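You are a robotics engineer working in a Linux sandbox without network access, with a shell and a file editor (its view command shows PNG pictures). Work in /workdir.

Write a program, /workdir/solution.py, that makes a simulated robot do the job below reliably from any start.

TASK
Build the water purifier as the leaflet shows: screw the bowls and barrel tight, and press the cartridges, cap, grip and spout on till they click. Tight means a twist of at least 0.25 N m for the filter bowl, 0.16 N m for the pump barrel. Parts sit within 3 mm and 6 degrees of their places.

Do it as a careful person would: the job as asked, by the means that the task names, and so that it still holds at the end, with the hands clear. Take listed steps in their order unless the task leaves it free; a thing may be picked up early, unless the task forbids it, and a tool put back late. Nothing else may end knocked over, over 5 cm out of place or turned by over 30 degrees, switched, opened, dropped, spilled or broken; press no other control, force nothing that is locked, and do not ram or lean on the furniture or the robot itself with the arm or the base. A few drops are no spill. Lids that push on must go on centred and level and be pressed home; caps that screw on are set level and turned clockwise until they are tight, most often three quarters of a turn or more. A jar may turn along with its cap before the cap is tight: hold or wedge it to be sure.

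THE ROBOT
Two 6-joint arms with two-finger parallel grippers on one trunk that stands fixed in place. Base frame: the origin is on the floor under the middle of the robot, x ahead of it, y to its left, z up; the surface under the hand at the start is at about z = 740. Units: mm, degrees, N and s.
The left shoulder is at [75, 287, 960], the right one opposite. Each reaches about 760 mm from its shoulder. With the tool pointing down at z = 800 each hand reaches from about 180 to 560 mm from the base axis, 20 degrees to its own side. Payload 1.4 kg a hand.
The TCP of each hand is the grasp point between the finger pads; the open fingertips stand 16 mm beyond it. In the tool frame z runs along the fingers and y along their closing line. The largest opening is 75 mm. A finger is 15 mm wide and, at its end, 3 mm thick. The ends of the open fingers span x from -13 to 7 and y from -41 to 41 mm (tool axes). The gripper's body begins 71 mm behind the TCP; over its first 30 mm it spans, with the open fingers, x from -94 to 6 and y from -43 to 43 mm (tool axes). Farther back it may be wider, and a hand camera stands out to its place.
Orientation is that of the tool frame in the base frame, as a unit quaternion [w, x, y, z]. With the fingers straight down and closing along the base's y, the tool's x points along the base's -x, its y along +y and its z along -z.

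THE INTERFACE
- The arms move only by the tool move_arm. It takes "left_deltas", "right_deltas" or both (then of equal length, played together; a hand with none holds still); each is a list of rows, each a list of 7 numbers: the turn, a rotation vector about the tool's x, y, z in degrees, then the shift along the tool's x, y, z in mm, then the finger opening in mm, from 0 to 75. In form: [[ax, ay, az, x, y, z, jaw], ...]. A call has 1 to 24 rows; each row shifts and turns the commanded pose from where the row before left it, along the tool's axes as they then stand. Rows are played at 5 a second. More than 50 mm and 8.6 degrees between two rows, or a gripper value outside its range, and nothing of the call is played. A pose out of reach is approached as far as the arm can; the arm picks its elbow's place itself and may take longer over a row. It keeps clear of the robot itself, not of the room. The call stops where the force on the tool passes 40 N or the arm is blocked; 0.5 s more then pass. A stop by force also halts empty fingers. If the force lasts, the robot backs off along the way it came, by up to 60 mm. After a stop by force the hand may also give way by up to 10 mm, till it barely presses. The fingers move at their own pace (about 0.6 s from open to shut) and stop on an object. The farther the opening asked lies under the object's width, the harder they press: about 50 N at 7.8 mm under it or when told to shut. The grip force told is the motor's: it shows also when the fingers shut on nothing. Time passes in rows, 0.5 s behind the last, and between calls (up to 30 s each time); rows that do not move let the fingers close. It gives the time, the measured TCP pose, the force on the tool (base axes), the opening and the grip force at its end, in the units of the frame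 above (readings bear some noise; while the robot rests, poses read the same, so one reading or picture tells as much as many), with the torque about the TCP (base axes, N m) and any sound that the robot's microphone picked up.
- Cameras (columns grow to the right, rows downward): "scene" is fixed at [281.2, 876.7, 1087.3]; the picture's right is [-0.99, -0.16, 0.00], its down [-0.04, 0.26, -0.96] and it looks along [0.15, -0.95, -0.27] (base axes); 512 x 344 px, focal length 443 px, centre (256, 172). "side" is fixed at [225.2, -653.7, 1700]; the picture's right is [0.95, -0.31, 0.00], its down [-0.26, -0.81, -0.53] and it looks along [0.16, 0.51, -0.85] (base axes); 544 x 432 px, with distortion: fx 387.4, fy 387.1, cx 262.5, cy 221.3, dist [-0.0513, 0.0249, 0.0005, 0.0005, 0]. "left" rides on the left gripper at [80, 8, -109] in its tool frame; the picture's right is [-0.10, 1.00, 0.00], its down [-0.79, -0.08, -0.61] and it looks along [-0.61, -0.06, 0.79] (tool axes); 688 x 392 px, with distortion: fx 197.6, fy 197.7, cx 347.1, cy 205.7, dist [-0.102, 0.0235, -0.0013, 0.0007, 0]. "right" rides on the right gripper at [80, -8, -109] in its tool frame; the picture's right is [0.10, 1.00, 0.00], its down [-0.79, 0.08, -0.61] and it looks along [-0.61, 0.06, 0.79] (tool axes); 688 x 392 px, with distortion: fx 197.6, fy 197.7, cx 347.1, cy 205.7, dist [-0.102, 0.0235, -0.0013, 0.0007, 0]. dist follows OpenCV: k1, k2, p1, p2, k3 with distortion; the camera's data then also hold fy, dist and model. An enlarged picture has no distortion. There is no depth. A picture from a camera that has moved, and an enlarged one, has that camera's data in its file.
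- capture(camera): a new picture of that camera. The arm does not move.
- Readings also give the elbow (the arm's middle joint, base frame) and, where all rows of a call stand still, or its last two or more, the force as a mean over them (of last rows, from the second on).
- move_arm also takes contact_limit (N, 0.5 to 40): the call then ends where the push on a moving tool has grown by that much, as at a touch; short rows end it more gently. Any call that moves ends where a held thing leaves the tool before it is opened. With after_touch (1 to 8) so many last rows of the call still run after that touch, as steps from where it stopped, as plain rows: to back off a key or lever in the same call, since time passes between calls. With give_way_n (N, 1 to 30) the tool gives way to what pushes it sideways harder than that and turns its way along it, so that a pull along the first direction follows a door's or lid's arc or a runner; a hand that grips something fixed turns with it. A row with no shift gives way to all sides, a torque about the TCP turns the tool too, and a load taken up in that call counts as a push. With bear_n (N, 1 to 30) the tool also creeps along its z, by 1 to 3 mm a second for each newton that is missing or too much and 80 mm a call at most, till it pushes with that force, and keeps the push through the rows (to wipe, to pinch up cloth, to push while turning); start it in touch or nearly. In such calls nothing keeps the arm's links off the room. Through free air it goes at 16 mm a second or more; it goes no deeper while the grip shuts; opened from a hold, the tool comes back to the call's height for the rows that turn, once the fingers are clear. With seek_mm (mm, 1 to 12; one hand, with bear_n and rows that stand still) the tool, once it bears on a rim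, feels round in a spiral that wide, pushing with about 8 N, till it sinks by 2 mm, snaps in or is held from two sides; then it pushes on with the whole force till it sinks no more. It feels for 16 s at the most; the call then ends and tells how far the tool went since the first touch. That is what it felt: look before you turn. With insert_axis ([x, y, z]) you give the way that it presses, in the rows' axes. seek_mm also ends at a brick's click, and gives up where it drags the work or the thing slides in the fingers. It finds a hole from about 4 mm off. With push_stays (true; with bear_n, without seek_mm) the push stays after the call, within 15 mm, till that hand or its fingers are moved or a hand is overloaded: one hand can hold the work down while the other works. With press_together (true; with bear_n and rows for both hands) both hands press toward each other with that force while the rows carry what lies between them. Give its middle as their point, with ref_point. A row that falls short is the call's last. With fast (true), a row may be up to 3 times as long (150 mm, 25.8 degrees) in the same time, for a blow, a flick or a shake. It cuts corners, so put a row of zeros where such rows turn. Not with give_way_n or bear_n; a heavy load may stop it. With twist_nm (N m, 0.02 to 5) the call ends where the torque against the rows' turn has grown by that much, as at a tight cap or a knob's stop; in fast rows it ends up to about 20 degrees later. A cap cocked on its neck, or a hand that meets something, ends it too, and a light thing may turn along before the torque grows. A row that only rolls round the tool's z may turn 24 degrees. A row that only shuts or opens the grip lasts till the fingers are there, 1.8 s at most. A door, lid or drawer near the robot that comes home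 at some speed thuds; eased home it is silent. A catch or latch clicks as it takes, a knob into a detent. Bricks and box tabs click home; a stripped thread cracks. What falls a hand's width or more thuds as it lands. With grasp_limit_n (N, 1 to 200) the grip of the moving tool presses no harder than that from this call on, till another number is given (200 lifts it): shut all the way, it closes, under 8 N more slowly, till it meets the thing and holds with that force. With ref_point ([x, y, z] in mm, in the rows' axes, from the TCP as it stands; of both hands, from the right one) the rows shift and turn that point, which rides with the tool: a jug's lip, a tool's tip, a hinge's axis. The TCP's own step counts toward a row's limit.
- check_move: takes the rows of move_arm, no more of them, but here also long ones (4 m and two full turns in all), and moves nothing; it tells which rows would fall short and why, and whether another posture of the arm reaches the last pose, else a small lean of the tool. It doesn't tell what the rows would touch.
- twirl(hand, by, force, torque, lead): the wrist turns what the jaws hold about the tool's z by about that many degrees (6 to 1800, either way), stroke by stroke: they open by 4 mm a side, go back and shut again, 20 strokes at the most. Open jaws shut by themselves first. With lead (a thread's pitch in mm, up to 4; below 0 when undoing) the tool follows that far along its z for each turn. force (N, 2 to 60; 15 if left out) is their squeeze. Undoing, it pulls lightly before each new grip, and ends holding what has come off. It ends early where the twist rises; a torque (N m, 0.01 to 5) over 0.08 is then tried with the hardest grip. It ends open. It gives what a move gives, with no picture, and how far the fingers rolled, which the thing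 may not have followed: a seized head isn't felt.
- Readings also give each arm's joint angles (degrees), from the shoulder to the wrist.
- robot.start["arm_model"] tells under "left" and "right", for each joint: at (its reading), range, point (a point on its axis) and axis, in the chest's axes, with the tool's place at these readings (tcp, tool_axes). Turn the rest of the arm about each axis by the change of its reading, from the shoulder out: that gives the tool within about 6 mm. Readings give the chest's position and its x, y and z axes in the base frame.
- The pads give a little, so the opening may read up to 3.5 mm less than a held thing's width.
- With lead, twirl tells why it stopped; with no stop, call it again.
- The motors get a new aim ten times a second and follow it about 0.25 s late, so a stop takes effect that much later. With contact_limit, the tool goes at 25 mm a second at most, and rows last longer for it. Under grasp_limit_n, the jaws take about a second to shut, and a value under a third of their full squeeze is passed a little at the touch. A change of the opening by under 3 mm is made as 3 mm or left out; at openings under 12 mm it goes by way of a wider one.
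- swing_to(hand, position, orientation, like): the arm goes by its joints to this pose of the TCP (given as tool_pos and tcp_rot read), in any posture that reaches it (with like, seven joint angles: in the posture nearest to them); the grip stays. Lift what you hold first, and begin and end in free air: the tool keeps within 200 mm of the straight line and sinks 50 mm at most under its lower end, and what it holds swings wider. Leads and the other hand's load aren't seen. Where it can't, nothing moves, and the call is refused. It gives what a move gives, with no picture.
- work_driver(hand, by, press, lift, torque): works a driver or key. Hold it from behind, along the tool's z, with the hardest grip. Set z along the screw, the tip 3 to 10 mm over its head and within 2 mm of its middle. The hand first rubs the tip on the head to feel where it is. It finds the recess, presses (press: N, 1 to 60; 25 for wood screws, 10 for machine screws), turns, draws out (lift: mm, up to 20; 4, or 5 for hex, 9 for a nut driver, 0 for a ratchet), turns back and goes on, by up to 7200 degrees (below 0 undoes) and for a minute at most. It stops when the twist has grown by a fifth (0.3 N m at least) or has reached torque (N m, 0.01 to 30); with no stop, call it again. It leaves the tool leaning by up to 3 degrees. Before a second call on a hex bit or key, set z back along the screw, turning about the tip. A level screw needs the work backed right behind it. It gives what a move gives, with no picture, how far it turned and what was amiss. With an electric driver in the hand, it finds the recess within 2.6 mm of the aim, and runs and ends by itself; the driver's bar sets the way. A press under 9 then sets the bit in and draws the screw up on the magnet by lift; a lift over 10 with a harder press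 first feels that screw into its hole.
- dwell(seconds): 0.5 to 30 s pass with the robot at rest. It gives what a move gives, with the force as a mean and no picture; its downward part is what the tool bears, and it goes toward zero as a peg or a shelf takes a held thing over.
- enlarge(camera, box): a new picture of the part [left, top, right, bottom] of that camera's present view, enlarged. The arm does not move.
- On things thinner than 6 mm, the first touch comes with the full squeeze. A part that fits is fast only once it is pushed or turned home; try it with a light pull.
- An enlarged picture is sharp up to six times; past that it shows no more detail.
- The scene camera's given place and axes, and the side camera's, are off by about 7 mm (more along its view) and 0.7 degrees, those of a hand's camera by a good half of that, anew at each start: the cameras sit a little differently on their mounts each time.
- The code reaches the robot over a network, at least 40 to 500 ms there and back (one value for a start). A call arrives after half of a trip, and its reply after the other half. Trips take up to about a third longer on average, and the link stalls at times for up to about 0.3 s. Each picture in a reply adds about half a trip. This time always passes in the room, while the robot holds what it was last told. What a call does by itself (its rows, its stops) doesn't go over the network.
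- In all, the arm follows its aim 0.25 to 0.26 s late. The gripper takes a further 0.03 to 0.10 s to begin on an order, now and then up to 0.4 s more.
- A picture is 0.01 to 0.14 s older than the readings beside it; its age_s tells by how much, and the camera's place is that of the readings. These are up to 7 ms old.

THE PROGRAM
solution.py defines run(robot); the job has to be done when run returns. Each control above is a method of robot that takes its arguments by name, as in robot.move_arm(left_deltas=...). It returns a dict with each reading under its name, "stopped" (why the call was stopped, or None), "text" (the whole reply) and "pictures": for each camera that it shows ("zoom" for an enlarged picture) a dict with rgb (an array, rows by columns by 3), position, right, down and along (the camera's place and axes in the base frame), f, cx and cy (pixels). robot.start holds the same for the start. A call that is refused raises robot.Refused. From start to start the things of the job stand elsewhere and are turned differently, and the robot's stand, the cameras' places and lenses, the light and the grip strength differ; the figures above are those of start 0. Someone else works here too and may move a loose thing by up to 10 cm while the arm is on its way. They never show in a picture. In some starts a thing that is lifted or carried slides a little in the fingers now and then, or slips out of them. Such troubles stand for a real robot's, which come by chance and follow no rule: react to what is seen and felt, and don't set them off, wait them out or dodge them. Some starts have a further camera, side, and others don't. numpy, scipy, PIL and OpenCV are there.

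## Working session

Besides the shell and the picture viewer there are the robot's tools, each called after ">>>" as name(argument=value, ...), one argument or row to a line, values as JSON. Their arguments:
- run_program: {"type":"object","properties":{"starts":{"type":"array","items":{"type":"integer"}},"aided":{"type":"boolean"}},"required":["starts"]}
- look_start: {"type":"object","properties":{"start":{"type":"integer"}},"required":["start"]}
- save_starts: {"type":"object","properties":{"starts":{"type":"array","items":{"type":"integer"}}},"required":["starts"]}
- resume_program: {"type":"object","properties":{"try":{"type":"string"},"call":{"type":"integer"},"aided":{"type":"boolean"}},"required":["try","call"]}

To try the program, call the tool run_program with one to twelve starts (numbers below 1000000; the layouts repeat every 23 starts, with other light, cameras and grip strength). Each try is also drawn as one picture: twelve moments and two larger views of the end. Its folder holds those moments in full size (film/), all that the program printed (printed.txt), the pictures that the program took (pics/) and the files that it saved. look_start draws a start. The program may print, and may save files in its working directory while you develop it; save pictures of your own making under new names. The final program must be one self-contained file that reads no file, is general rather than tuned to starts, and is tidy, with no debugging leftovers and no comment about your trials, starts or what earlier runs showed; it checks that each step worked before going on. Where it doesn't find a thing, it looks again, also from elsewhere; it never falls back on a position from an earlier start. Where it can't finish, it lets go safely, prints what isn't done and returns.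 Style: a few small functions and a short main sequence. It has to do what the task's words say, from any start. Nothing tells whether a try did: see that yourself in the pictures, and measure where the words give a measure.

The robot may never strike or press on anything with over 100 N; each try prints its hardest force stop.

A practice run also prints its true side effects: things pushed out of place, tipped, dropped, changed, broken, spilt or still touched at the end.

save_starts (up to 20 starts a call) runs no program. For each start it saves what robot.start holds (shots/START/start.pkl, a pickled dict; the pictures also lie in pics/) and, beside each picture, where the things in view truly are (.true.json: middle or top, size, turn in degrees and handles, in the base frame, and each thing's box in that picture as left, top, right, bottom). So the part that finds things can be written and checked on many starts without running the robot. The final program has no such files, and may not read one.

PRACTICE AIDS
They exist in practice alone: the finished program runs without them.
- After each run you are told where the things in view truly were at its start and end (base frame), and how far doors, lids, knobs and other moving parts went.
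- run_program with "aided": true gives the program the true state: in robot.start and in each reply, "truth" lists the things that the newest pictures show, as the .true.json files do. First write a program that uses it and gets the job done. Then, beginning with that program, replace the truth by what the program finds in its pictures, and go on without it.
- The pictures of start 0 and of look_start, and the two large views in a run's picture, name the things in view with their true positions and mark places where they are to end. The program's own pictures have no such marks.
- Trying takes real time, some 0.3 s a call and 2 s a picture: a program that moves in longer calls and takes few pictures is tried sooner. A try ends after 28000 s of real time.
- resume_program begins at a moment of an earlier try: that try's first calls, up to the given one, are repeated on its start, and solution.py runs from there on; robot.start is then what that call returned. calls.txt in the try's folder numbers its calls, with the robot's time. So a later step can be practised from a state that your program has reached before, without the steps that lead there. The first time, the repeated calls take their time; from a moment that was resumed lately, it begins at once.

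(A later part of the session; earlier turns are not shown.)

```bash
cd /workdir; cat > /tmp/a.py <<'EOF'
import pickle, json, numpy as np, glob
from PIL import Image
for i in range(15):
    s=pickle.load(open(f'shots/{i}/start.pkl','rb'))
    print('==',i, list(s['pictures']), s['left_tool_pos'], s['right_tool_pos'], s['chest position'], s['chest axes'][0], s['pictures']['scene']['position'], s['pictures']['scene']['rgb'].shape, s['pictures']['left']['rgb'].shape, s['pictures']['left']['f'])
    th={}
    for f in glob.glob(f'shots/{i}/pics/*.true.json'):
        for t in json.load(open(f))['things']:
            th[(t['name'],tuple(t['centre']))]=t
    for k in sorted(th):
        t=th[k]
        print('   ',t['name'],t['centre'],t['size'],t['yaw'],t['tilt'],t['foot_top_z'])
EOF
python3 /tmp/a.py
```

```text
== 0 ['scene', 'right', 'left', 'side'] [252.1, 103.7, 1015.2] [248.6, -477.7, 1011.0] [-0.0, 0.1, 960.2] [1.0, -0.0004, 0.0] [ 281.2  876.7 1087.3] (344, 512, 3) (392, 688, 3) 197.6
    barrel cap [380.0, 353.0, 747.0] [42.0, 42.0, 15.0] 163.0 0 [740.0, 755.0]
    bowl seal [450.0, -372.0, 752.0] [53.0, 53.0, 4.0] -90.0 0 [750.0, 754.0]
    bowl seal [450.0, -288.0, 752.0] [53.0, 53.0, 4.0] -90.0 0 [750.0, 754.0]
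    carbon cartridge [615.0, 27.0, 756.0] [33.0, 33.0, 80.0] -49.0 90 [740.0, 773.0]
    filter bowl [381.0, -492.0, 767.0] [54.0, 54.0, 108.0] 25.0 90 [740.0, 794.0]
    filter bowl [543.0, -371.0, 767.0] [54.0, 54.0, 108.0] 85.0 90 [740.0, 794.0]
    pump barrel [302.0, 174.0, 756.0] [32.0, 32.0, 100.0] -18.0 90 [740.0, 772.0]
    pump grip [415.0, 178.0, 755.0] [42.0, 42.0, 31.0] -10.0 0 [740.0, 771.0]
    pump piston [560.0, 210.0, 806.0] [22.0, 22.0, 125.0] -90.0 0 [744.0, 869.0]
    purifier spout [672.0, -201.0, 747.0] [59.0, 20.0, 90.0] -150.0 91 [733.0, 761.0]
    sediment cartridge [383.0, -9.0, 756.0] [33.0, 33.0, 80.0] -63.0 90 [740.0, 773.0]
== 1 ['scene', 'right', 'left', 'side'] [344.1, 201.0, 977.9] [278.5, -440.4, 975.1] [0.0, 0.0, 959.9] [1.0, -0.0004, 0.0] [ -15.1  775.9 1132. ] (344, 512, 3) (392, 688, 3) 197.6
    barrel cap [369.0, 370.0, 747.0] [42.0, 42.0, 15.0] -33.0 0 [740.0, 755.0]
    bowl seal [450.0, -272.0, 752.0] [53.0, 53.0, 4.0] -90.0 0 [750.0, 754.0]
    bowl seal [450.0, -188.0, 752.0] [53.0, 53.0, 4.0] -90.0 0 [750.0, 754.0]
    carbon cartridge [568.0, -220.0, 756.0] [33.0, 33.0, 80.0] -117.0 90 [740.0, 773.0]
    filter bowl [622.0, 120.0, 767.0] [54.0, 54.0, 108.0] -17.0 90 [740.0, 794.0]
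    filter bowl [630.0, 9.0, 767.0] [54.0, 54.0, 108.0] 8.0 90 [740.0, 794.0]
    pump barrel [521.0, 251.0, 756.0] [32.0, 32.0, 100.0] -17.0 90 [740.0, 772.0]
    pump grip [512.0, 403.0, 755.0] [42.0, 42.0, 31.0] 12.0 0 [740.0, 771.0]
    pump piston [560.0, 310.0, 806.0] [22.0, 22.0, 125.0] -90.0 0 [744.0, 869.0]
    purifier spout [426.0, 53.0, 747.0] [59.0, 20.0, 90.0] 78.0 91 [733.0, 761.0]
    sediment cartridge [422.0, -71.0, 756.0] [33.0, 33.0, 80.0] 31.0 90 [740.0, 773.0]
== 2 ['scene', 'right', 'left', 'side'] [280.1, 442.5, 1019.8] [245.5, -483.5, 1021.1] [0.1, 0.2, 960.1] [1.0, -0.0004, 0.0] [ 162.8  875.9 1069.6] (344, 512, 3) (392, 688, 3) 197.6
    barrel cap [389.0, 0.0, 747.0] [42.0, 42.0, 15.0] -22.0 0 [740.0, 755.0]
    bowl seal [500.0, -372.0, 752.0] [53.0, 53.0, 4.0] -90.0 0 [750.0, 754.0]
    bowl seal [500.0, -288.0, 752.0] [53.0, 53.0, 4.0] -90.0 0 [750.0, 754.0]
    carbon cartridge [423.0, -98.0, 756.0] [33.0, 33.0, 80.0] -29.0 90 [740.0, 773.0]
    filter bowl [425.0, -472.0, 767.0] [54.0, 54.0, 108.0] -46.0 90 [740.0, 794.0]
    filter bowl [640.0, -72.0, 767.0] [54.0, 54.0, 108.0] -82.0 90 [740.0, 794.0]
    pump barrel [451.0, 238.0, 756.0] [32.0, 32.0, 100.0] 45.0 90 [740.0, 772.0]
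    pump grip [722.0, 67.0, 755.0] [42.0, 42.0, 31.0] 97.0 0 [740.0, 771.0]
    pump piston [610.0, 210.0, 806.0] [22.0, 22.0, 125.0] -90.0 0 [744.0, 869.0]
    purifier spout [592.0, 306.0, 747.0] [59.0, 20.0, 90.0] -20.0 91 [733.0, 761.0]
    sediment cartridge [611.0, -280.0, 756.0] [33.0, 33.0, 80.0] -104.0 90 [740.0, 773.0]
== 3 ['scene', 'right', 'left', 'side'] [226.4, 500.2, 1029.2] [288.3, -420.5, 973.9] [-0.1, 0.0, 960.1] [1.0, 0.0, 0.0] [-370.5 1507.9 1222.5] (344, 512, 3) (392, 688, 3) 197.6
    barrel cap [481.0, 411.0, 747.0] [42.0, 42.0, 15.0] -114.0 0 [740.0, 755.0]
    bowl seal [450.0, -172.0, 752.0] [53.0, 53.0, 4.0] -90.0 0 [750.0, 754.0]
    bowl seal [450.0, -88.0, 752.0] [53.0, 53.0, 4.0] -90.0 0 [750.0, 754.0]
    carbon cartridge [623.0, -245.0, 756.0] [33.0, 33.0, 80.0] -66.0 90 [740.0, 773.0]
    filter bowl [416.0, 96.0, 767.0] [54.0, 54.0, 108.0] -133.0 90 [740.0, 794.0]
    filter bowl [445.0, -320.0, 767.0] [54.0, 54.0, 108.0] 30.0 90 [740.0, 794.0]
    pump barrel [659.0, 259.0, 756.0] [32.0, 32.0, 100.0] -171.0 90 [740.0, 772.0]
    pump grip [648.0, 430.0, 755.0] [42.0, 42.0, 31.0] 29.0 0 [740.0, 771.0]
    pump piston [560.0, 410.0, 806.0] [22.0, 22.0, 125.0] -90.0 0 [744.0, 869.0]
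    purifier spout [369.0, 370.0, 747.0] [59.0, 20.0, 90.0] 109.0 91 [733.0, 761.0]
    sediment cartridge [645.0, 24.0, 756.0] [33.0, 33.0, 80.0] 123.0 90 [740.0, 773.0]
== 4 ['scene', 'right', 'left', 'side'] [308.3, 127.1, 1004.9] [266.9, -461.9, 976.1] [0.0, 0.0, 960.1] [1.0, -0.0004, 0.0] [ 309.7  803.6 1069.9] (344, 512, 3) (392, 688, 3) 197.6
    barrel cap [452.0, 96.0, 747.0] [42.0, 42.0, 15.0] -168.0 0 [740.0, 755.0]
    bowl seal [450.0, -272.0, 752.0] [53.0, 53.0, 4.0] -90.0 0 [750.0, 754.0]
    bowl seal [450.0, -188.0, 752.0] [53.0, 53.0, 4.0] -90.0 0 [750.0, 754.0]
    carbon cartridge [548.0, -239.0, 756.0] [33.0, 33.0, 80.0] -24.0 90 [740.0, 773.0]
    filter bowl [647.0, -210.0, 767.0] [54.0, 54.0, 108.0] 103.0 90 [740.0, 794.0]
    filter bowl [662.0, -378.0, 767.0] [54.0, 54.0, 108.0] 126.0 90 [740.0, 794.0]
    pump barrel [661.0, 34.0, 756.0] [32.0, 32.0, 100.0] -25.0 90 [740.0, 772.0]
    pump grip [610.0, 179.0, 755.0] [42.0, 42.0, 31.0] -146.0 0 [740.0, 771.0]
    pump piston [560.0, 310.0, 806.0] [22.0, 22.0, 125.0] -90.0 0 [744.0, 869.0]
    purifier spout [317.0, 209.0, 747.0] [59.0, 20.0, 90.0] -147.0 91 [733.0, 761.0]
    sediment cartridge [546.0, -396.0, 756.0] [33.0, 33.0, 80.0] -1.0 90 [740.0, 773.0]
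== 5 ['scene', 'right', 'left', 'side'] [298.3, 402.7, 975.9] [211.6, -514.2, 1030.0] [-0.1, 0.0, 959.8] [1.0, -0.0004, 0.0] [ 307.9 -960.8 1227.7] (344, 512, 3) (392, 688, 3) 197.6
    barrel cap [424.0, -63.0, 747.0] [42.0, 42.0, 15.0] 99.0 0 [740.0, 755.0]
    bowl seal [450.0, -422.0, 752.0] [53.0, 53.0, 4.0] -90.0 0 [750.0, 754.0]
    bowl seal [450.0, -338.0, 752.0] [53.0, 53.0, 4.0] -90.0 0 [750.0, 754.0]
    carbon cartridge [322.0, -473.0, 756.0] [33.0, 33.0, 80.0] -34.0 90 [740.0, 773.0]
    filter bowl [520.0, -407.0, 767.0] [54.0, 54.0, 108.0] -119.0 90 [740.0, 794.0]
    filter bowl [651.0, -330.0, 767.0] [54.0, 54.0, 108.0] -155.0 90 [740.0, 794.0]
    pump barrel [627.0, -66.0, 756.0] [32.0, 32.0, 100.0] 81.0 90 [740.0, 772.0]
    pump grip [455.0, 377.0, 755.0] [42.0, 42.0, 31.0] 132.0 0 [740.0, 771.0]
    pump piston [560.0, 160.0, 806.0] [22.0, 22.0, 125.0] -90.0 0 [744.0, 869.0]
    purifier spout [673.0, 195.0, 747.0] [59.0, 20.0, 90.0] 173.0 91 [733.0, 761.0]
    sediment cartridge [617.0, -194.0, 756.0] [33.0, 33.0, 80.0] 6.0 90 [740.0, 773.0]
== 6 ['scene', 'right', 'left', 'side'] [317.1, 109.3, 977.9] [317.7, -99.2, 978.5] [-0.0, 0.1, 960.0] [1.0, 0.0, 0.0] [ 170.9  783.  1202.2] (344, 512, 3) (392, 688, 3) 197.6
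    barrel cap [363.0, 279.0, 747.0] [42.0, 42.0, 15.0] 75.0 0 [740.0, 755.0]
    bowl seal [450.0, -272.0, 752.0] [53.0, 53.0, 4.0] -90.0 0 [750.0, 754.0]
    bowl seal [450.0, -188.0, 752.0] [53.0, 53.0, 4.0] -90.0 0 [750.0, 754.0]
    carbon cartridge [709.0, -66.0, 756.0] [33.0, 33.0, 80.0] -12.0 90 [740.0, 773.0]
    filter bowl [550.0, -305.0, 767.0] [54.0, 54.0, 108.0] 2.0 90 [740.0, 794.0]
    filter bowl [648.0, 161.0, 767.0] [54.0, 54.0, 108.0] -1.0 90 [740.0, 794.0]
    pump barrel [680.0, 58.0, 756.0] [32.0, 32.0, 100.0] -27.0 90 [740.0, 772.0]
    pump grip [446.0, 123.0, 755.0] [42.0, 42.0, 31.0] -127.0 0 [740.0, 771.0]
    pump piston [560.0, 310.0, 806.0] [22.0, 22.0, 125.0] -90.0 0 [744.0, 869.0]
    purifier spout [582.0, -28.0, 747.0] [59.0, 20.0, 90.0] -17.0 91 [733.0, 761.0]
    sediment cartridge [311.0, -117.0, 756.0] [33.0, 33.0, 80.0] 173.0 90 [740.0, 773.0]
== 7 ['scene', 'right', 'left', 'side'] [266.1, 461.5, 998.5] [298.7, -148.7, 978.1] [-0.2, 0.2, 959.9] [1.0, -0.0004, 0.0] [ 306.3 -853.2 1110.4] (344, 512, 3) (392, 688, 3) 197.6
    barrel cap [373.0, 239.0, 747.0] [42.0, 42.0, 15.0] 6.0 0 [740.0, 755.0]
    bowl seal [450.0, -372.0, 752.0] [53.0, 53.0, 4.0] -90.0 0 [750.0, 754.0]
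    bowl seal [450.0, -288.0, 752.0] [53.0, 53.0, 4.0] -90.0 0 [750.0, 754.0]
    carbon cartridge [282.0, -100.0, 756.0] [33.0, 33.0, 80.0] 150.0 90 [740.0, 773.0]
    filter bowl [608.0, -10.0, 767.0] [54.0, 54.0, 108.0] -49.0 90 [740.0, 794.0]
    filter bowl [658.0, -157.0, 767.0] [54.0, 54.0, 108.0] 80.0 90 [740.0, 794.0]
    pump barrel [672.0, 307.0, 756.0] [32.0, 32.0, 100.0] -90.0 90 [740.0, 772.0]
    pump grip [497.0, 429.0, 755.0] [42.0, 42.0, 31.0] -146.0 0 [740.0, 771.0]
    pump piston [560.0, 210.0, 806.0] [22.0, 22.0, 125.0] -90.0 0 [744.0, 869.0]
    purifier spout [379.0, 79.0, 747.0] [59.0, 20.0, 90.0] 42.0 91 [733.0, 761.0]
    sediment cartridge [398.0, -79.0, 756.0] [33.0, 33.0, 80.0] -111.0 90 [740.0, 773.0]
== 8 ['scene', 'right', 'left', 'side'] [284.0, 175.6, 1030.6] [276.9, -444.6, 1023.7] [-0.2, -0.0, 960.0] [1.0, -0.0004, 0.0] [ 286.2 -908.4 1097.3] (344, 512, 3) (392, 688, 3) 197.6
    barrel cap [443.0, 198.0, 747.0] [42.0, 42.0, 15.0] 37.0 0 [740.0, 755.0]
    bowl seal [450.0, -372.0, 752.0] [53.0, 53.0, 4.0] -90.0 0 [750.0, 754.0]
    bowl seal [450.0, -288.0, 752.0] [53.0, 53.0, 4.0] -90.0 0 [750.0, 754.0]
    carbon cartridge [427.0, -133.0, 756.0] [33.0, 33.0, 80.0] -5.0 90 [740.0, 773.0]
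    filter bowl [571.0, -229.0, 767.0] [54.0, 54.0, 108.0] 164.0 90 [740.0, 794.0]
    filter bowl [624.0, -47.0, 767.0] [54.0, 54.0, 108.0] 95.0 90 [740.0, 794.0]
    pump barrel [397.0, 29.0, 756.0] [32.0, 32.0, 100.0] 64.0 90 [740.0, 772.0]
    pump grip [650.0, 211.0, 755.0] [42.0, 42.0, 31.0] 32.0 0 [740.0, 771.0]
    pump piston [560.0, 210.0, 806.0] [22.0, 22.0, 125.0] -90.0 0 [744.0, 869.0]
    purifier spout [490.0, 414.0, 747.0] [59.0, 20.0, 90.0] -3.0 91 [733.0, 761.0]
    sediment cartridge [777.0, -368.0, 756.0] [33.0, 33.0, 80.0] -107.0 90 [740.0, 773.0]
== 9 ['scene', 'right', 'left', 'side'] [318.1, 102.1, 978.4] [325.6, -222.5, 977.1] [-0.1, 0.1, 960.0] [1.0, -0.0004, 0.0] [  179.5 -1015.4  1077.8] (344, 512, 3) (392, 688, 3) 197.6
    barrel cap [291.0, 379.0, 747.0] [42.0, 42.0, 15.0] 15.0 0 [740.0, 755.0]
    bowl seal [450.0, -372.0, 752.0] [53.0, 53.0, 4.0] -90.0 0 [750.0, 754.0]
    bowl seal [450.0, -288.0, 752.0] [53.0, 53.0, 4.0] -90.0 0 [750.0, 754.0]
    carbon cartridge [637.0, -284.0, 756.0] [33.0, 33.0, 80.0] -6.0 90 [740.0, 773.0]
    filter bowl [612.0, -196.0, 767.0] [54.0, 54.0, 108.0] 21.0 90 [740.0, 794.0]
    filter bowl [633.0, -411.0, 767.0] [54.0, 54.0, 108.0] 118.0 90 [740.0, 794.0]
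    pump barrel [296.0, -8.0, 756.0] [32.0, 32.0, 100.0] 96.0 90 [740.0, 772.0]
    pump grip [409.0, 282.0, 755.0] [42.0, 42.0, 31.0] 70.0 0 [740.0, 771.0]
    pump piston [560.0, 210.0, 806.0] [22.0, 22.0, 125.0] -90.0 0 [744.0, 869.0]
    purifier spout [431.0, 31.0, 747.0] [59.0, 20.0, 90.0] 133.0 91 [733.0, 761.0]
    sediment cartridge [484.0, -487.0, 756.0] [33.0, 33.0, 80.0] -31.0 90 [740.0, 773.0]
== 10 ['scene', 'right', 'left', 'side'] [296.1, 406.1, 974.3] [308.2, -245.2, 977.3] [0.0, -0.0, 960.0] [1.0, -0.0004, 0.0] [  251.6 -1269.   1305.1] (344, 512, 3) (392, 688, 3) 197.6
    barrel cap [396.0, 55.0, 747.0] [42.0, 42.0, 15.0] 13.0 0 [740.0, 755.0]
    bowl seal [450.0, -472.0, 752.0] [53.0, 53.0, 4.0] -90.0 0 [750.0, 754.0]
    bowl seal [450.0, -388.0, 752.0] [53.0, 53.0, 4.0] -90.0 0 [750.0, 754.0]
    carbon cartridge [695.0, -203.0, 756.0] [33.0, 33.0, 80.0] -69.0 90 [740.0, 773.0]
    filter bowl [287.0, -362.0, 767.0] [54.0, 54.0, 108.0] 11.0 90 [740.0, 794.0]
    filter bowl [697.0, -58.0, 767.0] [54.0, 54.0, 108.0] 90.0 90 [740.0, 794.0]
    pump barrel [598.0, -16.0, 756.0] [32.0, 32.0, 100.0] 12.0 90 [734.0, 779.0]
    pump grip [526.0, 284.0, 755.0] [42.0, 42.0, 31.0] 149.0 0 [740.0, 771.0]
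    pump piston [560.0, 110.0, 806.0] [22.0, 22.0, 125.0] -90.0 0 [744.0, 869.0]
    purifier spout [258.0, 62.0, 747.0] [59.0, 20.0, 90.0] -139.0 91 [733.0, 761.0]
    sediment cartridge [443.0, -284.0, 757.0] [33.0, 33.0, 80.0] -151.0 90 [733.0, 780.0]
== 11 ['scene', 'right', 'left', 'side'] [307.2, 381.1, 974.1] [341.8, -320.8, 977.9] [-0.0, 0.2, 959.9] [1.0, -0.0004, 0.0] [  331.9 -1000.2  1148.9] (344, 512, 3) (392, 688, 3) 197.6
    barrel cap [383.0, -176.0, 747.0] [42.0, 42.0, 15.0] 50.0 0 [740.0, 755.0]
    bowl seal [450.0, -472.0, 752.0] [53.0, 53.0, 4.0] -90.0 0 [750.0, 754.0]
    bowl seal [450.0, -388.0, 752.0] [53.0, 53.0, 4.0] -90.0 0 [750.0, 754.0]
    carbon cartridge [264.0, -315.0, 756.0] [33.0, 33.0, 80.0] -80.0 90 [740.0, 773.0]
    filter bowl [586.0, -370.0, 767.0] [54.0, 54.0, 108.0] -138.0 90 [740.0, 794.0]
    filter bowl [613.0, -217.0, 767.0] [54.0, 54.0, 108.0] -108.0 90 [740.0, 794.0]
    pump barrel [630.0, -62.0, 756.0] [32.0, 32.0, 100.0] 164.0 90 [740.0, 772.0]
    pump grip [467.0, 89.0, 755.0] [42.0, 42.0, 31.0] -166.0 0 [740.0, 771.0]
    pump piston [560.0, 110.0, 806.0] [22.0, 22.0, 125.0] -90.0 0 [744.0, 869.0]
    purifier spout [362.0, 42.0, 747.0] [59.0, 20.0, 90.0] 177.0 91 [733.0, 761.0]
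    sediment cartridge [720.0, -470.0, 756.0] [33.0, 33.0, 80.0] 126.0 90 [740.0, 773.0]
== 12 ['scene', 'right', 'left', 'side'] [301.9, 392.6, 976.5] [292.9, -264.0, 1000.8] [0.2, 0.0, 960.2] [1.0, -0.0004, 0.0] [ -63.4 -759.3 1179.5] (344, 512, 3) (392, 688, 3) 197.6
    barrel cap [406.0, -5.0, 747.0] [42.0, 42.0, 15.0] -25.0 0 [740.0, 755.0]
    bowl seal [450.0, -472.0, 752.0] [53.0, 53.0, 4.0] -90.0 0 [750.0, 754.0]
    bowl seal [450.0, -388.0, 752.0] [53.0, 53.0, 4.0] -90.0 0 [750.0, 754.0]
    carbon cartridge [767.0, -356.0, 756.0] [33.0, 33.0, 80.0] -136.0 90 [740.0, 773.0]
    filter bowl [310.0, -350.0, 767.0] [54.0, 54.0, 108.0] 7.0 90 [740.0, 794.0]
    filter bowl [454.0, -306.0, 767.0] [54.0, 54.0, 108.0] 132.0 90 [740.0, 794.0]
    pump barrel [306.0, -186.0, 756.0] [32.0, 32.0, 100.0] -68.0 90 [740.0, 772.0]
    pump grip [438.0, 69.0, 755.0] [42.0, 42.0, 31.0] 134.0 0 [740.0, 771.0]
    pump piston [560.0, 110.0, 806.0] [22.0, 22.0, 125.0] -90.0 0 [744.0, 869.0]
    purifier spout [671.0, -184.0, 747.0] [59.0, 20.0, 90.0] 146.0 91 [733.0, 761.0]
    sediment cartridge [639.0, -414.0, 756.0] [33.0, 33.0, 80.0] -101.0 90 [740.0, 773.0]
== 13 ['scene', 'right', 'left', 'side'] [270.7, -16.9, 980.5] [334.5, -361.3, 977.2] [-0.2, -0.0, 959.9] [1.0, -0.0004, 0.0] [ 186.3  913.9 1253. ] (344, 512, 3) (392, 688, 3) 197.6
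    barrel cap [446.0, -164.0, 747.0] [42.0, 42.0, 15.0] -90.0 0 [740.0, 755.0]
    bowl seal [450.0, -472.0, 752.0] [53.0, 53.0, 4.0] -90.0 0 [750.0, 754.0]
    bowl seal [450.0, -388.0, 752.0] [53.0, 53.0, 4.0] -90.0 0 [750.0, 754.0]
    carbon cartridge [548.0, -328.0, 757.0] [33.0, 33.0, 80.0] -70.0 90 [736.0, 777.0]
    filter bowl [560.0, -533.0, 767.0] [54.0, 54.0, 108.0] 122.0 90 [740.0, 794.0]
    filter bowl [670.0, -273.0, 767.0] [54.0, 54.0, 108.0] 77.0 90 [740.0, 794.0]
    pump barrel [299.0, 71.0, 756.0] [32.0, 32.0, 100.0] -7.0 90 [740.0, 772.0]
    pump grip [706.0, -35.0, 755.0] [42.0, 42.0, 31.0] 146.0 0 [740.0, 771.0]
    pump piston [560.0, 110.0, 806.0] [22.0, 22.0, 125.0] -90.0 0 [744.0, 869.0]
    purifier spout [344.0, -91.0, 747.0] [59.0, 20.0, 90.0] -58.0 91 [733.0, 761.0]
    sediment cartridge [578.0, -396.0, 757.0] [33.0, 33.0, 80.0] -105.0 90 [733.0, 780.0]
== 14 ['scene', 'right', 'left', 'side'] [286.9, 419.6, 976.3] [304.2, -251.5, 977.0] [-0.0, -0.1, 960.0] [1.0, -0.0004, 0.0] [ 281.  -911.5 1237. ] (344, 512, 3) (392, 688, 3) 197.6
    barrel cap [397.0, 163.0, 747.0] [42.0, 42.0, 15.0] 29.0 0 [740.0, 755.0]
    bowl seal [450.0, -372.0, 752.0] [53.0, 53.0, 4.0] -90.0 0 [750.0, 754.0]
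    bowl seal [450.0, -288.0, 752.0] [53.0, 53.0, 4.0] -90.0 0 [750.0, 754.0]
    carbon cartridge [601.0, -443.0, 756.0] [33.0, 33.0, 80.0] 51.0 90 [740.0, 773.0]
    filter bowl [331.0, -361.0, 767.0] [54.0, 54.0, 108.0] -12.0 90 [740.0, 794.0]
    filter bowl [668.0, -95.0, 767.0] [54.0, 54.0, 108.0] -143.0 90 [740.0, 794.0]
    pump barrel [513.0, 178.0, 756.0] [32.0, 32.0, 100.0] 45.0 90 [735.0, 777.0]
    pump grip [419.0, 258.0, 755.0] [42.0, 42.0, 31.0] 29.0 0 [740.0, 771.0]
    pump piston [560.0, 210.0, 806.0] [22.0, 22.0, 125.0] -90.0 0 [744.0, 869.0]
    purifier spout [697.0, 31.0, 747.0] [59.0, 20.0, 90.0] -88.0 91 [733.0, 761.0]
    sediment cartridge [630.0, -290.0, 756.0] [33.0, 33.0, 80.0] -148.0 90 [740.0, 773.0]
```

```bash
cd /workdir; mkdir -p tmp; cat > /tmp/a.py <<'EOF'
import pickle, json, numpy as np, glob
from PIL import Image
for cam,cols in (('side',3),('scene',3)):
  for part,rng in enumerate((range(0,9),range(9,15))):
    ims=[]
    for i in rng:
        s=pickle.load(open(f'shots/{i}/start.pkl','rb'))
        ims.append(s['pictures'][cam]['rgb'])
        if cam=='side': print(i,s['pictures'][cam]['position'],s['pictures'][cam]['along'],s['pictures'][cam]['f'],s['pictures'][cam]['rgb'].shape)
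    rows=[np.hstack(ims[k:k+cols]) for k in range(0,len(ims),cols)]
    Image.fromarray(np.vstack(rows)).save(f'tmp/{cam}{part}.png')
EOF
python3 /tmp/a.py
```

```text
0 [ 225.2 -653.7 1700. ] [ 0.1627  0.5067 -0.8466] 387.4 (432, 544, 3)
1 [ 167.1 -477.4 1685.4] [ 0.3232  0.4977 -0.8049] 504.4 (432, 544, 3)
2 [ 234.2 -687.9 1625.6] [ 0.2324  0.5503 -0.802 ] 388.4 (432, 544, 3)
3 [1039.7  627.3 1477.3] [-0.609  -0.4495 -0.6535] 454.9 (432, 544, 3)
4 [ 817.  -671.7 1507.7] [-0.3119  0.6305 -0.7108] 418.7 (432, 544, 3)
5 [ 224.7  587.7 1619.7] [ 0.232  -0.5867 -0.7758] 414.3 (432, 544, 3)
6 [1006.1  -46.6 1610.1] [-0.5797  0.0593 -0.8127] 437.3 (432, 544, 3)
7 [  19.9 -923.5 1642.4] [ 0.3172  0.7052 -0.6341] 567.5 (432, 544, 3)
8 [1155.  -232.7 1584. ] [-0.6304  0.1619 -0.7592] 458.3 (432, 544, 3)
9 [ 989.3 -248.4 1714.8] [-0.5289  0.166  -0.8323] 498.7 (432, 544, 3)
10 [ -10.6  320.4 1688.2] [ 0.3652 -0.451  -0.8144] 458.7 (432, 544, 3)
11 [ -47.8 -974.1 1741.3] [ 0.4015  0.6183 -0.6756] 567.5 (432, 544, 3)
12 [ -449.7 -1085.9  1867.2] [ 0.5342  0.5896 -0.6059] 567.5 (432, 544, 3)
13 [ 263.6 -906.7 1458.9] [ 0.2022  0.731  -0.6518] 449.4 (432, 544, 3)
14 [ 847.8 -433.1 1669.6] [-0.4338  0.3219 -0.8416] 424.2 (432, 544, 3)
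```

View /workdir/tmp/side0.png

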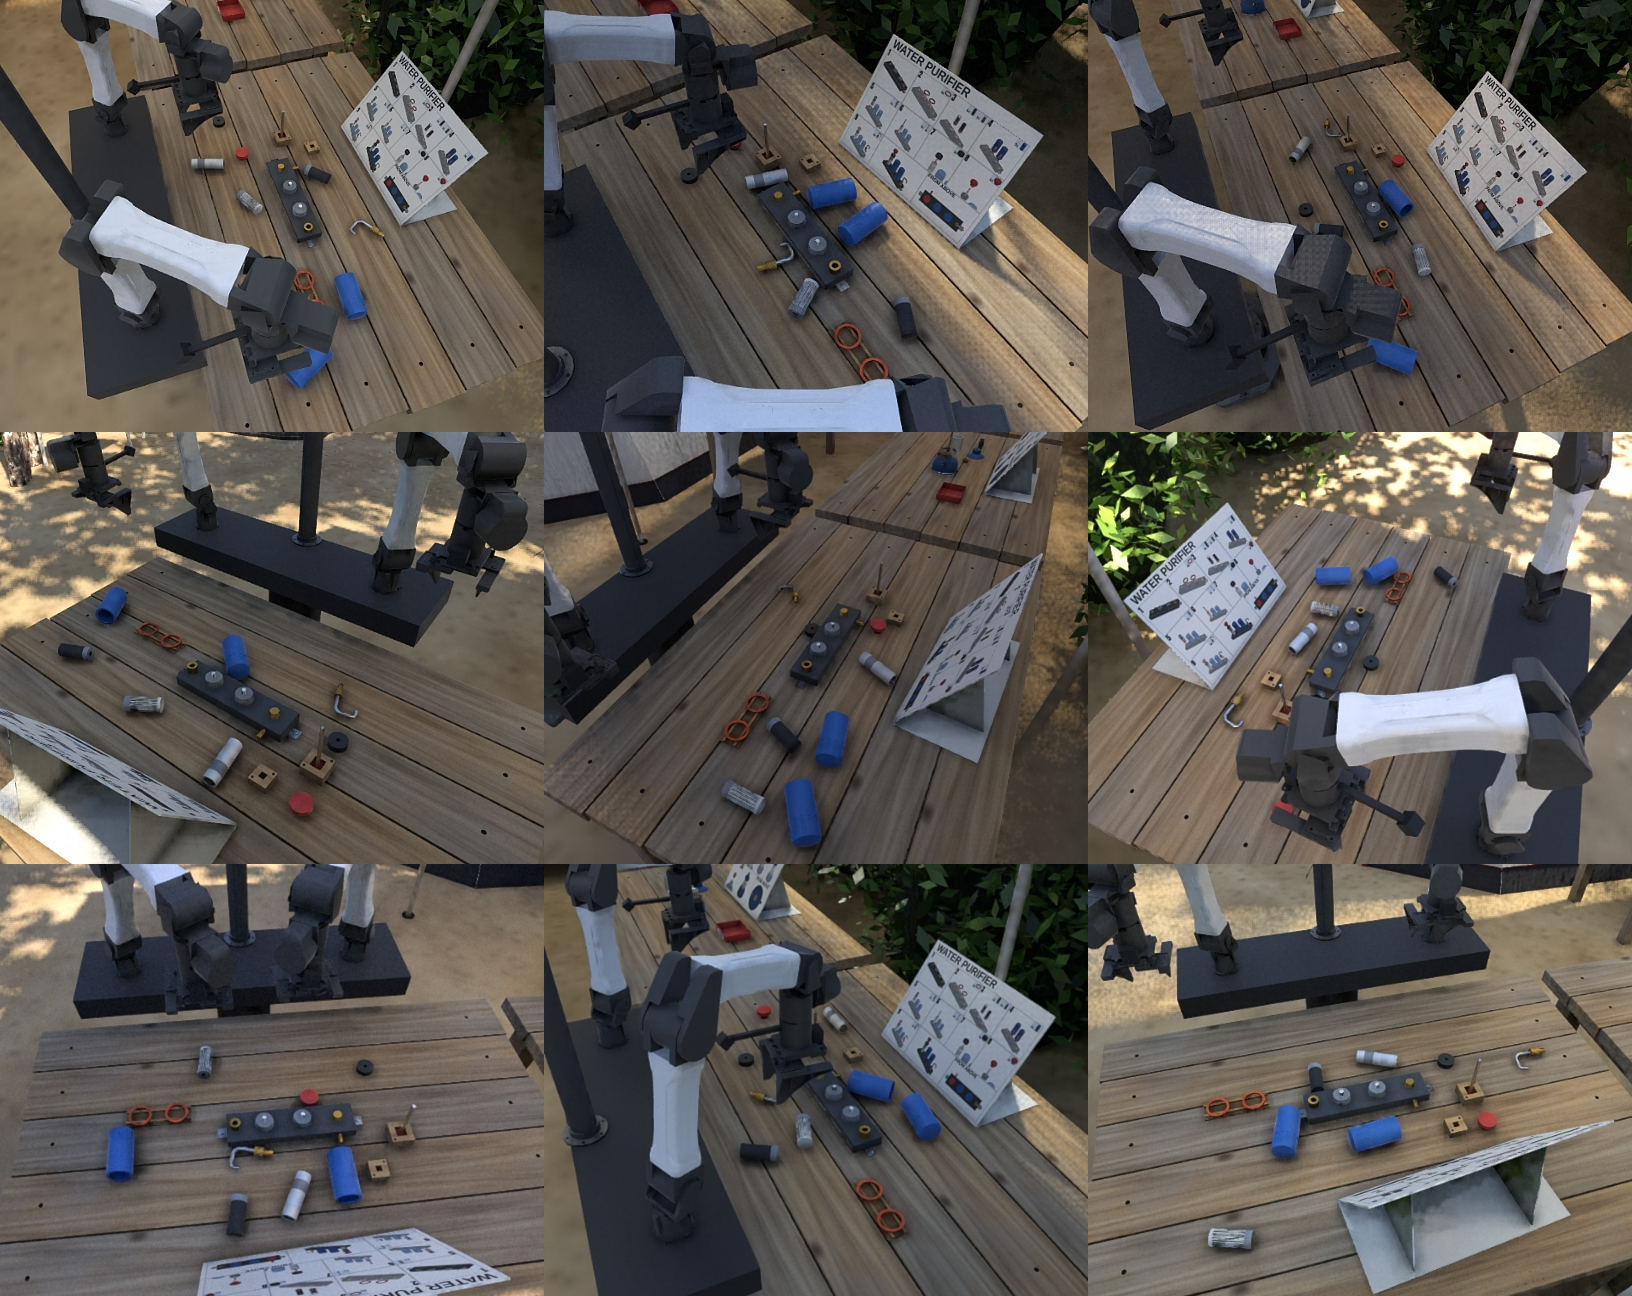

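View /workdir/tmp/scene0.png

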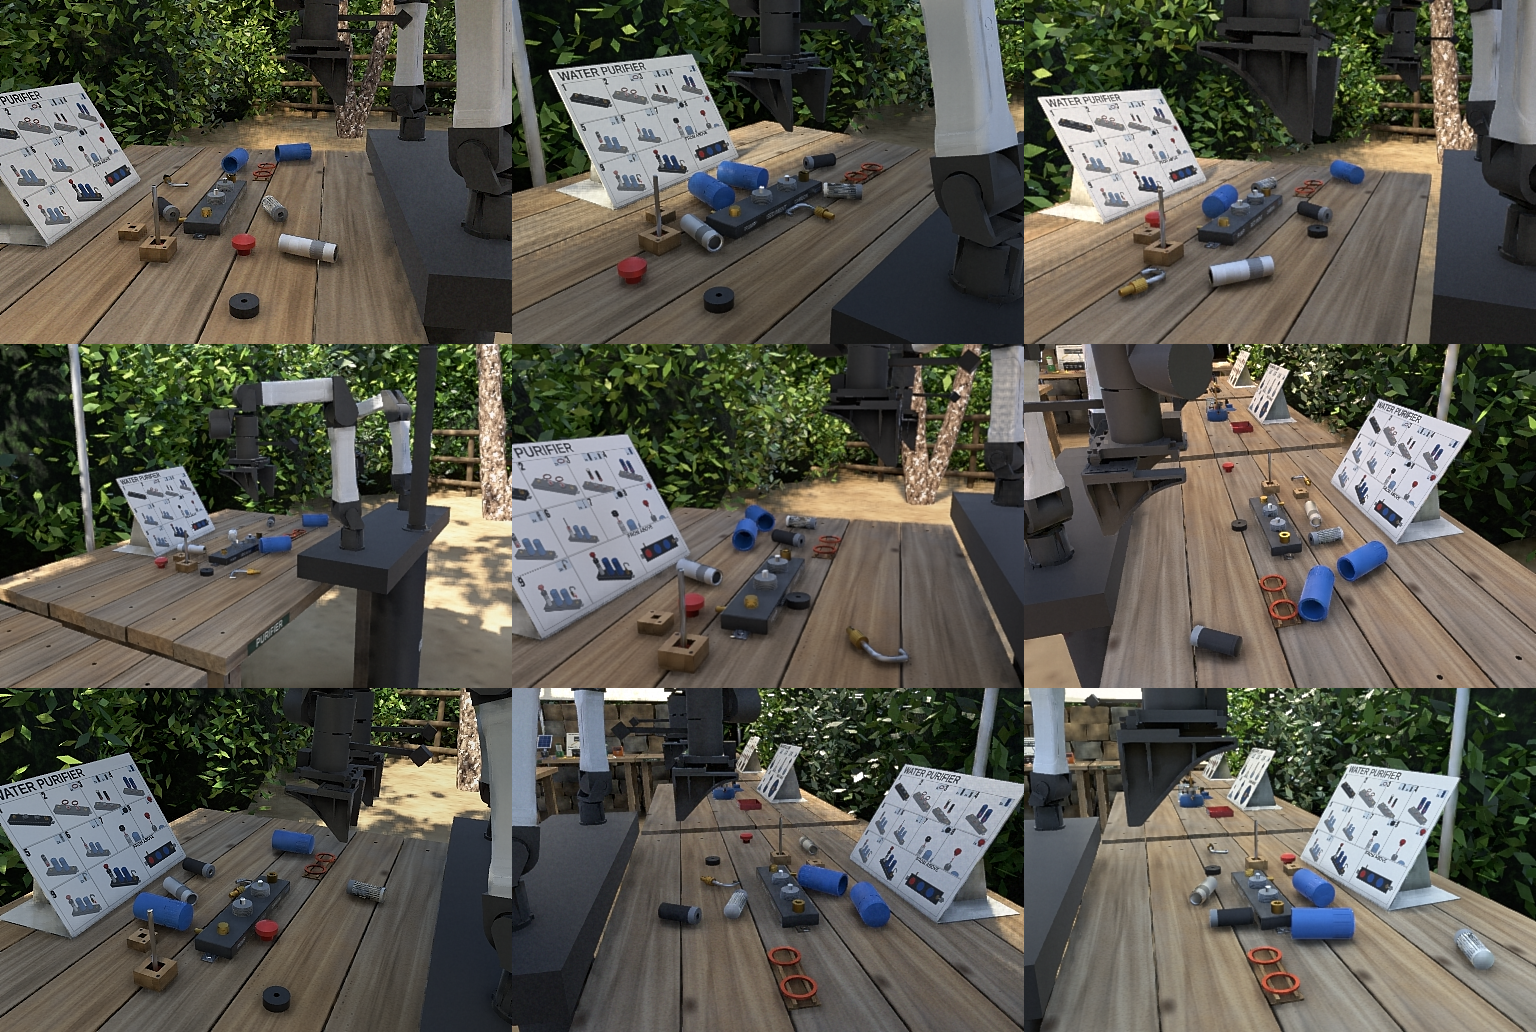

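```bash
cd /workdir; cat > solution.py <<'EOF'
import pickle, os, time, sys
import numpy as np
from scipy.spatial.transform import Rotation as Rot
def quat(R):
    q=Rot.from_matrix(R).as_quat(); return [q[3],q[0],q[1],q[2]]
def run(robot):
    print(os.getcwd(), os.listdir('.'), os.path.exists('/workdir/tmp'), sys.version, os.cpu_count())
    def show(tag,r,t0):
        print('---',tag,round(time.time()-t0,2),list(r.get('pictures',{})), list(r))
        print(r['text'])
    t=time.time(); r=robot.move_arm(left_deltas=[[0,0,0,0,0,0,75]]); show('still',r,t)
    t=time.time(); r=robot.move_arm(left_deltas=[[0,0,0,-20,0,0,75]]*5); show('fwd100',r,t)
    t=time.time(); r=robot.move_arm(left_deltas=[[0,0,0,0,0,0,75]]*24); show('still24',r,t)
    t=time.time(); r=robot.move_arm(left_deltas=[[0,0,0,20,0,0,75]]*5); show('back100',r,t)
    t=time.time(); r=robot.dwell(seconds=10); show('dwell',r,t)
    t=time.time(); r=robot.check_move(left_deltas=[[0,0,0,-600,0,0,75]]); show('check',r,t)
    R=np.array([[-1,0,0],[0,1,0],[0,0,-1.]])
    R2=Rot.from_euler('y',-30,degrees=True).as_matrix()@R
    t=time.time(); r=robot.swing_to(hand='left',position=[560,100,1000],orientation=quat(R2)); show('swing',r,t)
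    t=time.time(); r=robot.capture(camera='left'); show('cap',r,t)
    print({k:v for k,v in r['pictures']['left'].items() if k!='rgb'})
    t=time.time(); r=robot.enlarge(camera='left',box=[300,100,400,160]); show('enl',r,t)
    print({k:(v if k!='rgb' else v.shape) for k,v in r['pictures']['zoom'].items()})
    t=time.time(); r=robot.enlarge(camera='left',box=[300,100,400,260]); show('enl',r,t)
    print({k:(v if k!='rgb' else v.shape) for k,v in r['pictures']['zoom'].items()})
EOF
```

```text
(no output)
```

>>> run_program(
  starts=[0],
)

```text
start 0: the program ran to its end; ended at 22 s after 10 calls; force stops 0; side effects: none; picture: runs/004_start0/film.png
truly, at the start (base frame, mm): bowl seal middle [450.0, -288.0, 752.0], turned -90.0 degrees; bowl seal middle [450.0, -372.0, 752.0], turned -90.0 degrees; pump piston middle [560.0, 210.0, 806.0], turned -90.0 degrees; sediment cartridge middle [383.0, -9.0, 756.0], turned -63.0 degrees; carbon cartridge middle [615.0, 27.0, 756.0], turned -49.0 degrees; filter bowl middle [381.0, -492.0, 767.0], turned 25.0 degrees; filter bowl middle [543.0, -371.0, 767.0], turned 85.0 degrees; pump barrel middle [302.0, 174.0, 756.0], turned -18.0 degrees; barrel cap middle [380.0, 353.0, 747.0], turned 163.0 degrees; pump grip middle [415.0, 178.0, 755.0], turned -10.0 degrees; purifier spout middle [672.0, -201.0, 747.0], turned -150.0 degrees
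truly, at the end (base frame, mm): bowl seal middle [450.0, -288.0, 752.0], turned -90.0 degrees; bowl seal middle [450.0, -372.0, 752.0], turned -90.0 degrees; pump piston middle [560.0, 210.0, 806.0], turned -90.0 degrees; sediment cartridge middle [383.0, -9.0, 756.0], turned -63.0 degrees; carbon cartridge middle [615.0, 27.0, 756.0], turned -49.0 degrees; filter bowl middle [381.0, -492.0, 767.0], turned 25.0 degrees; filter bowl middle [543.0, -371.0, 767.0], turned 85.0 degrees; pump barrel middle [302.0, 174.0, 756.0], turned -18.0 degrees; barrel cap middle [380.0, 353.0, 747.0], turned 163.0 degrees; pump grip middle [415.0, 178.0, 755.0], turned -10.0 degrees; purifier spout middle [672.0, -201.0, 747.0], turned -150.0 degrees; leaflet middle [871.0, -2.0, 873.0], turned -90.0 degrees
uld fall short', 'pictures']
left hand would fall short: row 1 (row 1: joint 4 at its end (1 is at the shoulder); short by 490.0 mm and 0.0 degrees; no clear posture reaches the last pose from here)
--- swing 1.34 [] ['stopped', 'text', 'time_s', 'left_tool_pos', 'left_tcp_rot', 'left_contact_force', 'left_ft_torque', 'left_finger_gap', 'left_grip_force', 'left_joint angles', 'left_elbow', 'right_tool_pos', 'right_tcp_rot', 'right_contact_force', 'right_ft_torque', 'right_finger_gap', 'right_grip_force', 'right_joint angles', 'right_elbow', 'chest position', 'chest axes', 'pictures']
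time_s: 21.8
left_tool_pos: [557.2, 98.1, 1002.5]
left_tcp_rot: [0.263, -0.002, 0.965, -0.006]
left_contact_force: [-0.8, -0.2, 0.5]
left_ft_torque: [-0.07, 0.01, -0.03]
left_finger_gap: 75.0
left_grip_force: 0.0
left_joint angles: [23.9, 57.5, 0.0, 15.0, 79.1, 101.3, 21.3]
left_elbow: [281.9, 201.9, 1102.0]
right_tool_pos: [248.9, -477.5, 1011.0]
right_tcp_rot: [0.004, 0.003, 1.0, -0.007]
right_contact_force: [0.6, -0.1, -0.3]
right_ft_torque: [0.01, 0.04, 0.05]
right_finger_gap: 75.0
right_grip_force: 0.2
right_joint angles: [-37.2, 4.1, 0.0, 93.2, 81.9, 90.3, -36.8]
right_elbow: [90.9, -323.0, 1223.0]
chest position: [-0.0, 0.1, 960.2]
chest axes: [[1.0, 0.0, 0.0], [0.0, 1.0, 0.0], [0.0, 0.0, 1.0]]
--- cap 1.13 ['left'] ['stopped', 'text', 'taken', 'pictures']
taken
{'position': array([ 434.2,  108.1, 1055.3]), 'right': array([0.0821, 0.9959, 0.0385]), 'down': array([ 0.3662, -0.0661,  0.9282]), 'along': array([ 0.9269, -0.0622, -0.3701]), 'f': 197.6, 'cx': 347.1, 'cy': 205.7, 'fy': 197.7, 'dist': array([-0.102 ,  0.0235, -0.0013,  0.0007,  0.    ]), 'model': 'radial', 'age_s': 0.098}
--- enl 0.5 ['zoom'] ['stopped', 'text', '6.14 times; it has an f, cx and cy of its own', 'pictures']
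6.14 times; it has an f, cx and cy of its own
{'position': array([ 434.2,  108.1, 1055.3]), 'right': array([0.0822, 0.9959, 0.0384]), 'down': array([ 0.3662, -0.0659,  0.9282]), 'along': array([ 0.9269, -0.0623, -0.3701]), 'f': 1212.7, 'cx': 325.5, 'cy': 669.9, 'age_s': 0.091, 'rgb': (389, 688, 3)}
--- enl 0.53 ['zoom'] ['stopped', 'text', '2.36 times; it has an f, cx and cy of its own', 'pictures']
2.36 times; it has an f, cx and cy of its own
{'position': array([ 434.2,  108.1, 1055.3]), 'right': array([0.0822, 0.9959, 0.0383]), 'down': array([ 0.3662, -0.0659,  0.9282]), 'along': array([ 0.9269, -0.0623, -0.3701]), 'f': 467.3, 'cx': 336.8, 'cy': 258.1, 'age_s': 0.084, 'rgb': (389, 688, 3)}
```

```bash
cd /workdir; grep -v -e '^right_' -e '^chest' -e elbow -e finger_gap -e grip_force runs/004_start0/printed.txt | cut -c1-150 | head -50; ls runs/004_start0 runs/004_start0/pics; cat runs/004_start0/calls.txt
```

```text
/workdir/runs/004_start0 ['.link', 'solution.py', 'printed.txt', 'pics'] True 3.13.15 (main, Aug  5 2026, 12:25:43) [GCC 15.3.0] 2
time_s: 0.8
left_tool_pos: [252.1, 103.9, 1015.2]
left_tcp_rot: [0.001, 0.002, 1.0, -0.005]
left_contact_force: [0.5, -0.1, 0.1]
left_mean force: [-0.08, 0.0, -0.02]
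left_ft_torque: [0.04, -0.01, -0.02]
left_joint angles: [39.5, 7.6, 0.0, 88.5, 83.5, 89.6, 39.3]
left joints allow a turn about the tool's z of: [170.0, -80.0]
time_s: 2.4
left_tool_pos: [338.5, 103.8, 1014.8]
left_tcp_rot: [0.009, 0.0, 1.0, -0.008]
left_contact_force: [-3.3, 2.3, -2.4]
left_ft_torque: [-0.02, 0.0, 0.03]
left_joint angles: [31.2, 23.5, 0.0, 68.0, 87.2, 89.7, 31.2]
left hand out of reach, approached as far as the arm can: row 5 (row 5: joint 4 at its end (1 is at the shoulder); short by 11.0 mm and 0.0 degrees)
left joints allow a turn about the tool's z of: [20.0, -90.0]
time_s: 7.8
left_tool_pos: [338.4, 103.8, 1014.8]
left_tcp_rot: [0.009, 0.0, 1.0, -0.008]
left_contact_force: [-3.7, 1.2, -1.8]
left_mean force: [-3.23, 1.64, -1.89]
left_ft_torque: [-0.02, -0.07, 0.03]
left_joint angles: [31.2, 23.5, 0.0, 68.0, 87.2, 89.7, 31.2]
left joints allow a turn about the tool's z of: [20.0, -90.0]
time_s: 9.4
left_tool_pos: [242.5, 106.0, 1011.3]
left_tcp_rot: [-0.001, 0.003, 1.0, -0.003]
left_contact_force: [2.0, -0.9, 0.8]
left_ft_torque: [0.03, 0.01, -0.03]
left_joint angles: [40.4, 5.9, 0.0, 91.3, 82.6, 89.6, 40.1]
left joints allow a turn about the tool's z of: [170.0, -80.0]
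time_s: 20.0
left_tool_pos: [242.1, 105.7, 1011.3]
left_tcp_rot: [-0.001, 0.003, 1.0, -0.003]
left_contact_force: [2.0, -1.0, 0.7]
left_mean force: [1.88, -1.05, 1.12]
left_ft_torque: [-0.02, 0.02, -0.06]
left_joint angles: [40.5, 5.9, 0.0, 91.3, 82.7, 89.6, 40.2]
--- check 0.37 [] ['stopped', 'text', 'left hand would fall short', 'pictures']
left hand would fall short: row 1 (row 1: joint 4 at its end (1 is at the shoulder); short by 490.0 mm and 0.0 degrees; no clear posture reaches the l
time_s: 21.8
left_tool_pos: [557.2, 98.1, 1002.5]
left_tcp_rot: [0.263, -0.002, 0.965, -0.006]
left_contact_force: [-0.8, -0.2, 0.5]
left_ft_torque: [-0.07, 0.01, -0.03]
left_joint angles: [23.9, 57.5, 0.0, 15.0, 79.1, 101.3, 21.3]
--- cap 1.13 ['left'] ['stopped', 'text', 'taken', 'pictures']
taken
{'position': array([ 434.2,  108.1, 1055.3]), 'right': array([0.0821, 0.9959, 0.0385]), 'down': array([ 0.3662, -0.0661,  0.9282]), 'along': array([ 0
runs/004_start0:
calls.txt
film
film.png
pics
printed.txt
solution.py

runs/004_start0/pics:
000_left.json
000_left.png
000_right.json
000_right.png
000_scene.json
000_scene.png
000_side.json
000_side.png
010_left.json
010_left.png
011_zoom.json
011_zoom.png
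012_zoom.json
012_zoom.png
1 0.8 s move_arm
2 2.4 s move_arm
3 7.8 s move_arm
4 9.4 s move_arm
5 20.0 s dwell
6 20.1 s check_move
7 21.8 s swing_to
8 21.9 s capture
9 22.1 s enlarge
10 22.2 s enlarge
```

```bash
cd /workdir; grep -e '^---' runs/004_start0/printed.txt | cut -c1-60; sed -n 2,26p runs/004_start0/printed.txt | cut -c1-600
```

```text
--- still 0.56 [] ['stopped', 'text', 'time_s', 'left_tool_p
--- fwd100 1.14 [] ['stopped', 'text', 'time_s', 'left_tool_
--- still24 3.49 [] ['stopped', 'text', 'time_s', 'left_tool
--- back100 1.47 [] ['stopped', 'text', 'time_s', 'left_tool
--- dwell 6.66 [] ['stopped', 'text', 'time_s', 'left_tool_p
--- check 0.37 [] ['stopped', 'text', 'left hand would fall 
--- swing 1.34 [] ['stopped', 'text', 'time_s', 'left_tool_p
--- cap 1.13 ['left'] ['stopped', 'text', 'taken', 'pictures
--- enl 0.5 ['zoom'] ['stopped', 'text', '6.14 times; it has
--- enl 0.53 ['zoom'] ['stopped', 'text', '2.36 times; it ha
--- still 0.56 [] ['stopped', 'text', 'time_s', 'left_tool_pos', 'left_tcp_rot', 'left_contact_force', 'left_mean force', 'left_ft_torque', 'left_finger_gap', 'left_grip_force', 'left_joint angles', 'left_elbow', 'right_tool_pos', 'right_tcp_rot', 'right_contact_force', 'right_mean force', 'right_ft_torque', 'right_finger_gap', 'right_grip_force', 'right_joint angles', 'right_elbow', "left joints allow a turn about the tool's z of", 'chest position', 'chest axes', 'pictures']
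time_s: 0.8
left_tool_pos: [252.1, 103.9, 1015.2]
left_tcp_rot: [0.001, 0.002, 1.0, -0.005]
left_contact_force: [0.5, -0.1, 0.1]
left_mean force: [-0.08, 0.0, -0.02]
left_ft_torque: [0.04, -0.01, -0.02]
left_finger_gap: 75.0
left_grip_force: 0.0
left_joint angles: [39.5, 7.6, 0.0, 88.5, 83.5, 89.6, 39.3]
left_elbow: [102.0, 265.1, 1222.0]
right_tool_pos: [248.9, -477.5, 1011.0]
right_tcp_rot: [0.004, 0.003, 1.0, -0.007]
right_contact_force: [0.2, -0.5, 0.0]
right_mean force: [-0.14, -0.09, -0.02]
right_ft_torque: [0.0, -0.03, 0.0]
right_finger_gap: 75.0
right_grip_force: 0.0
right_joint angles: [-37.2, 4.1, 0.0, 93.2, 81.9, 90.3, -36.8]
right_elbow: [90.9, -323.0, 1223.0]
left joints allow a turn about the tool's z of: [170.0, -80.0]
chest position: [-0.0, 0.1, 960.2]
chest axes: [[1.0, 0.0, 0.0], [0.0, 1.0, 0.0], [0.0, 0.0, 1.0]]
--- fwd100 1.14 [] ['stopped', 'text', 'time_s', 'left_tool_pos', 'left_tcp_rot', 'left_contact_force', 'left_ft_torque', 'left_finger_gap', 'left_grip_force', 'left_joint angles', 'left_elbow', 'left hand out of reach, approached as far as the arm can', 'right_tool_pos', 'right_tcp_rot', 'right_contact_force', 'right_ft_torque', 'right_finger_gap', 'right_grip_force', 'right_joint angles', 'right_elbow', "left joints allow a turn about the tool's z of", 'chest position', 'chest axes', 'pictures']
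time_s: 2.4
```

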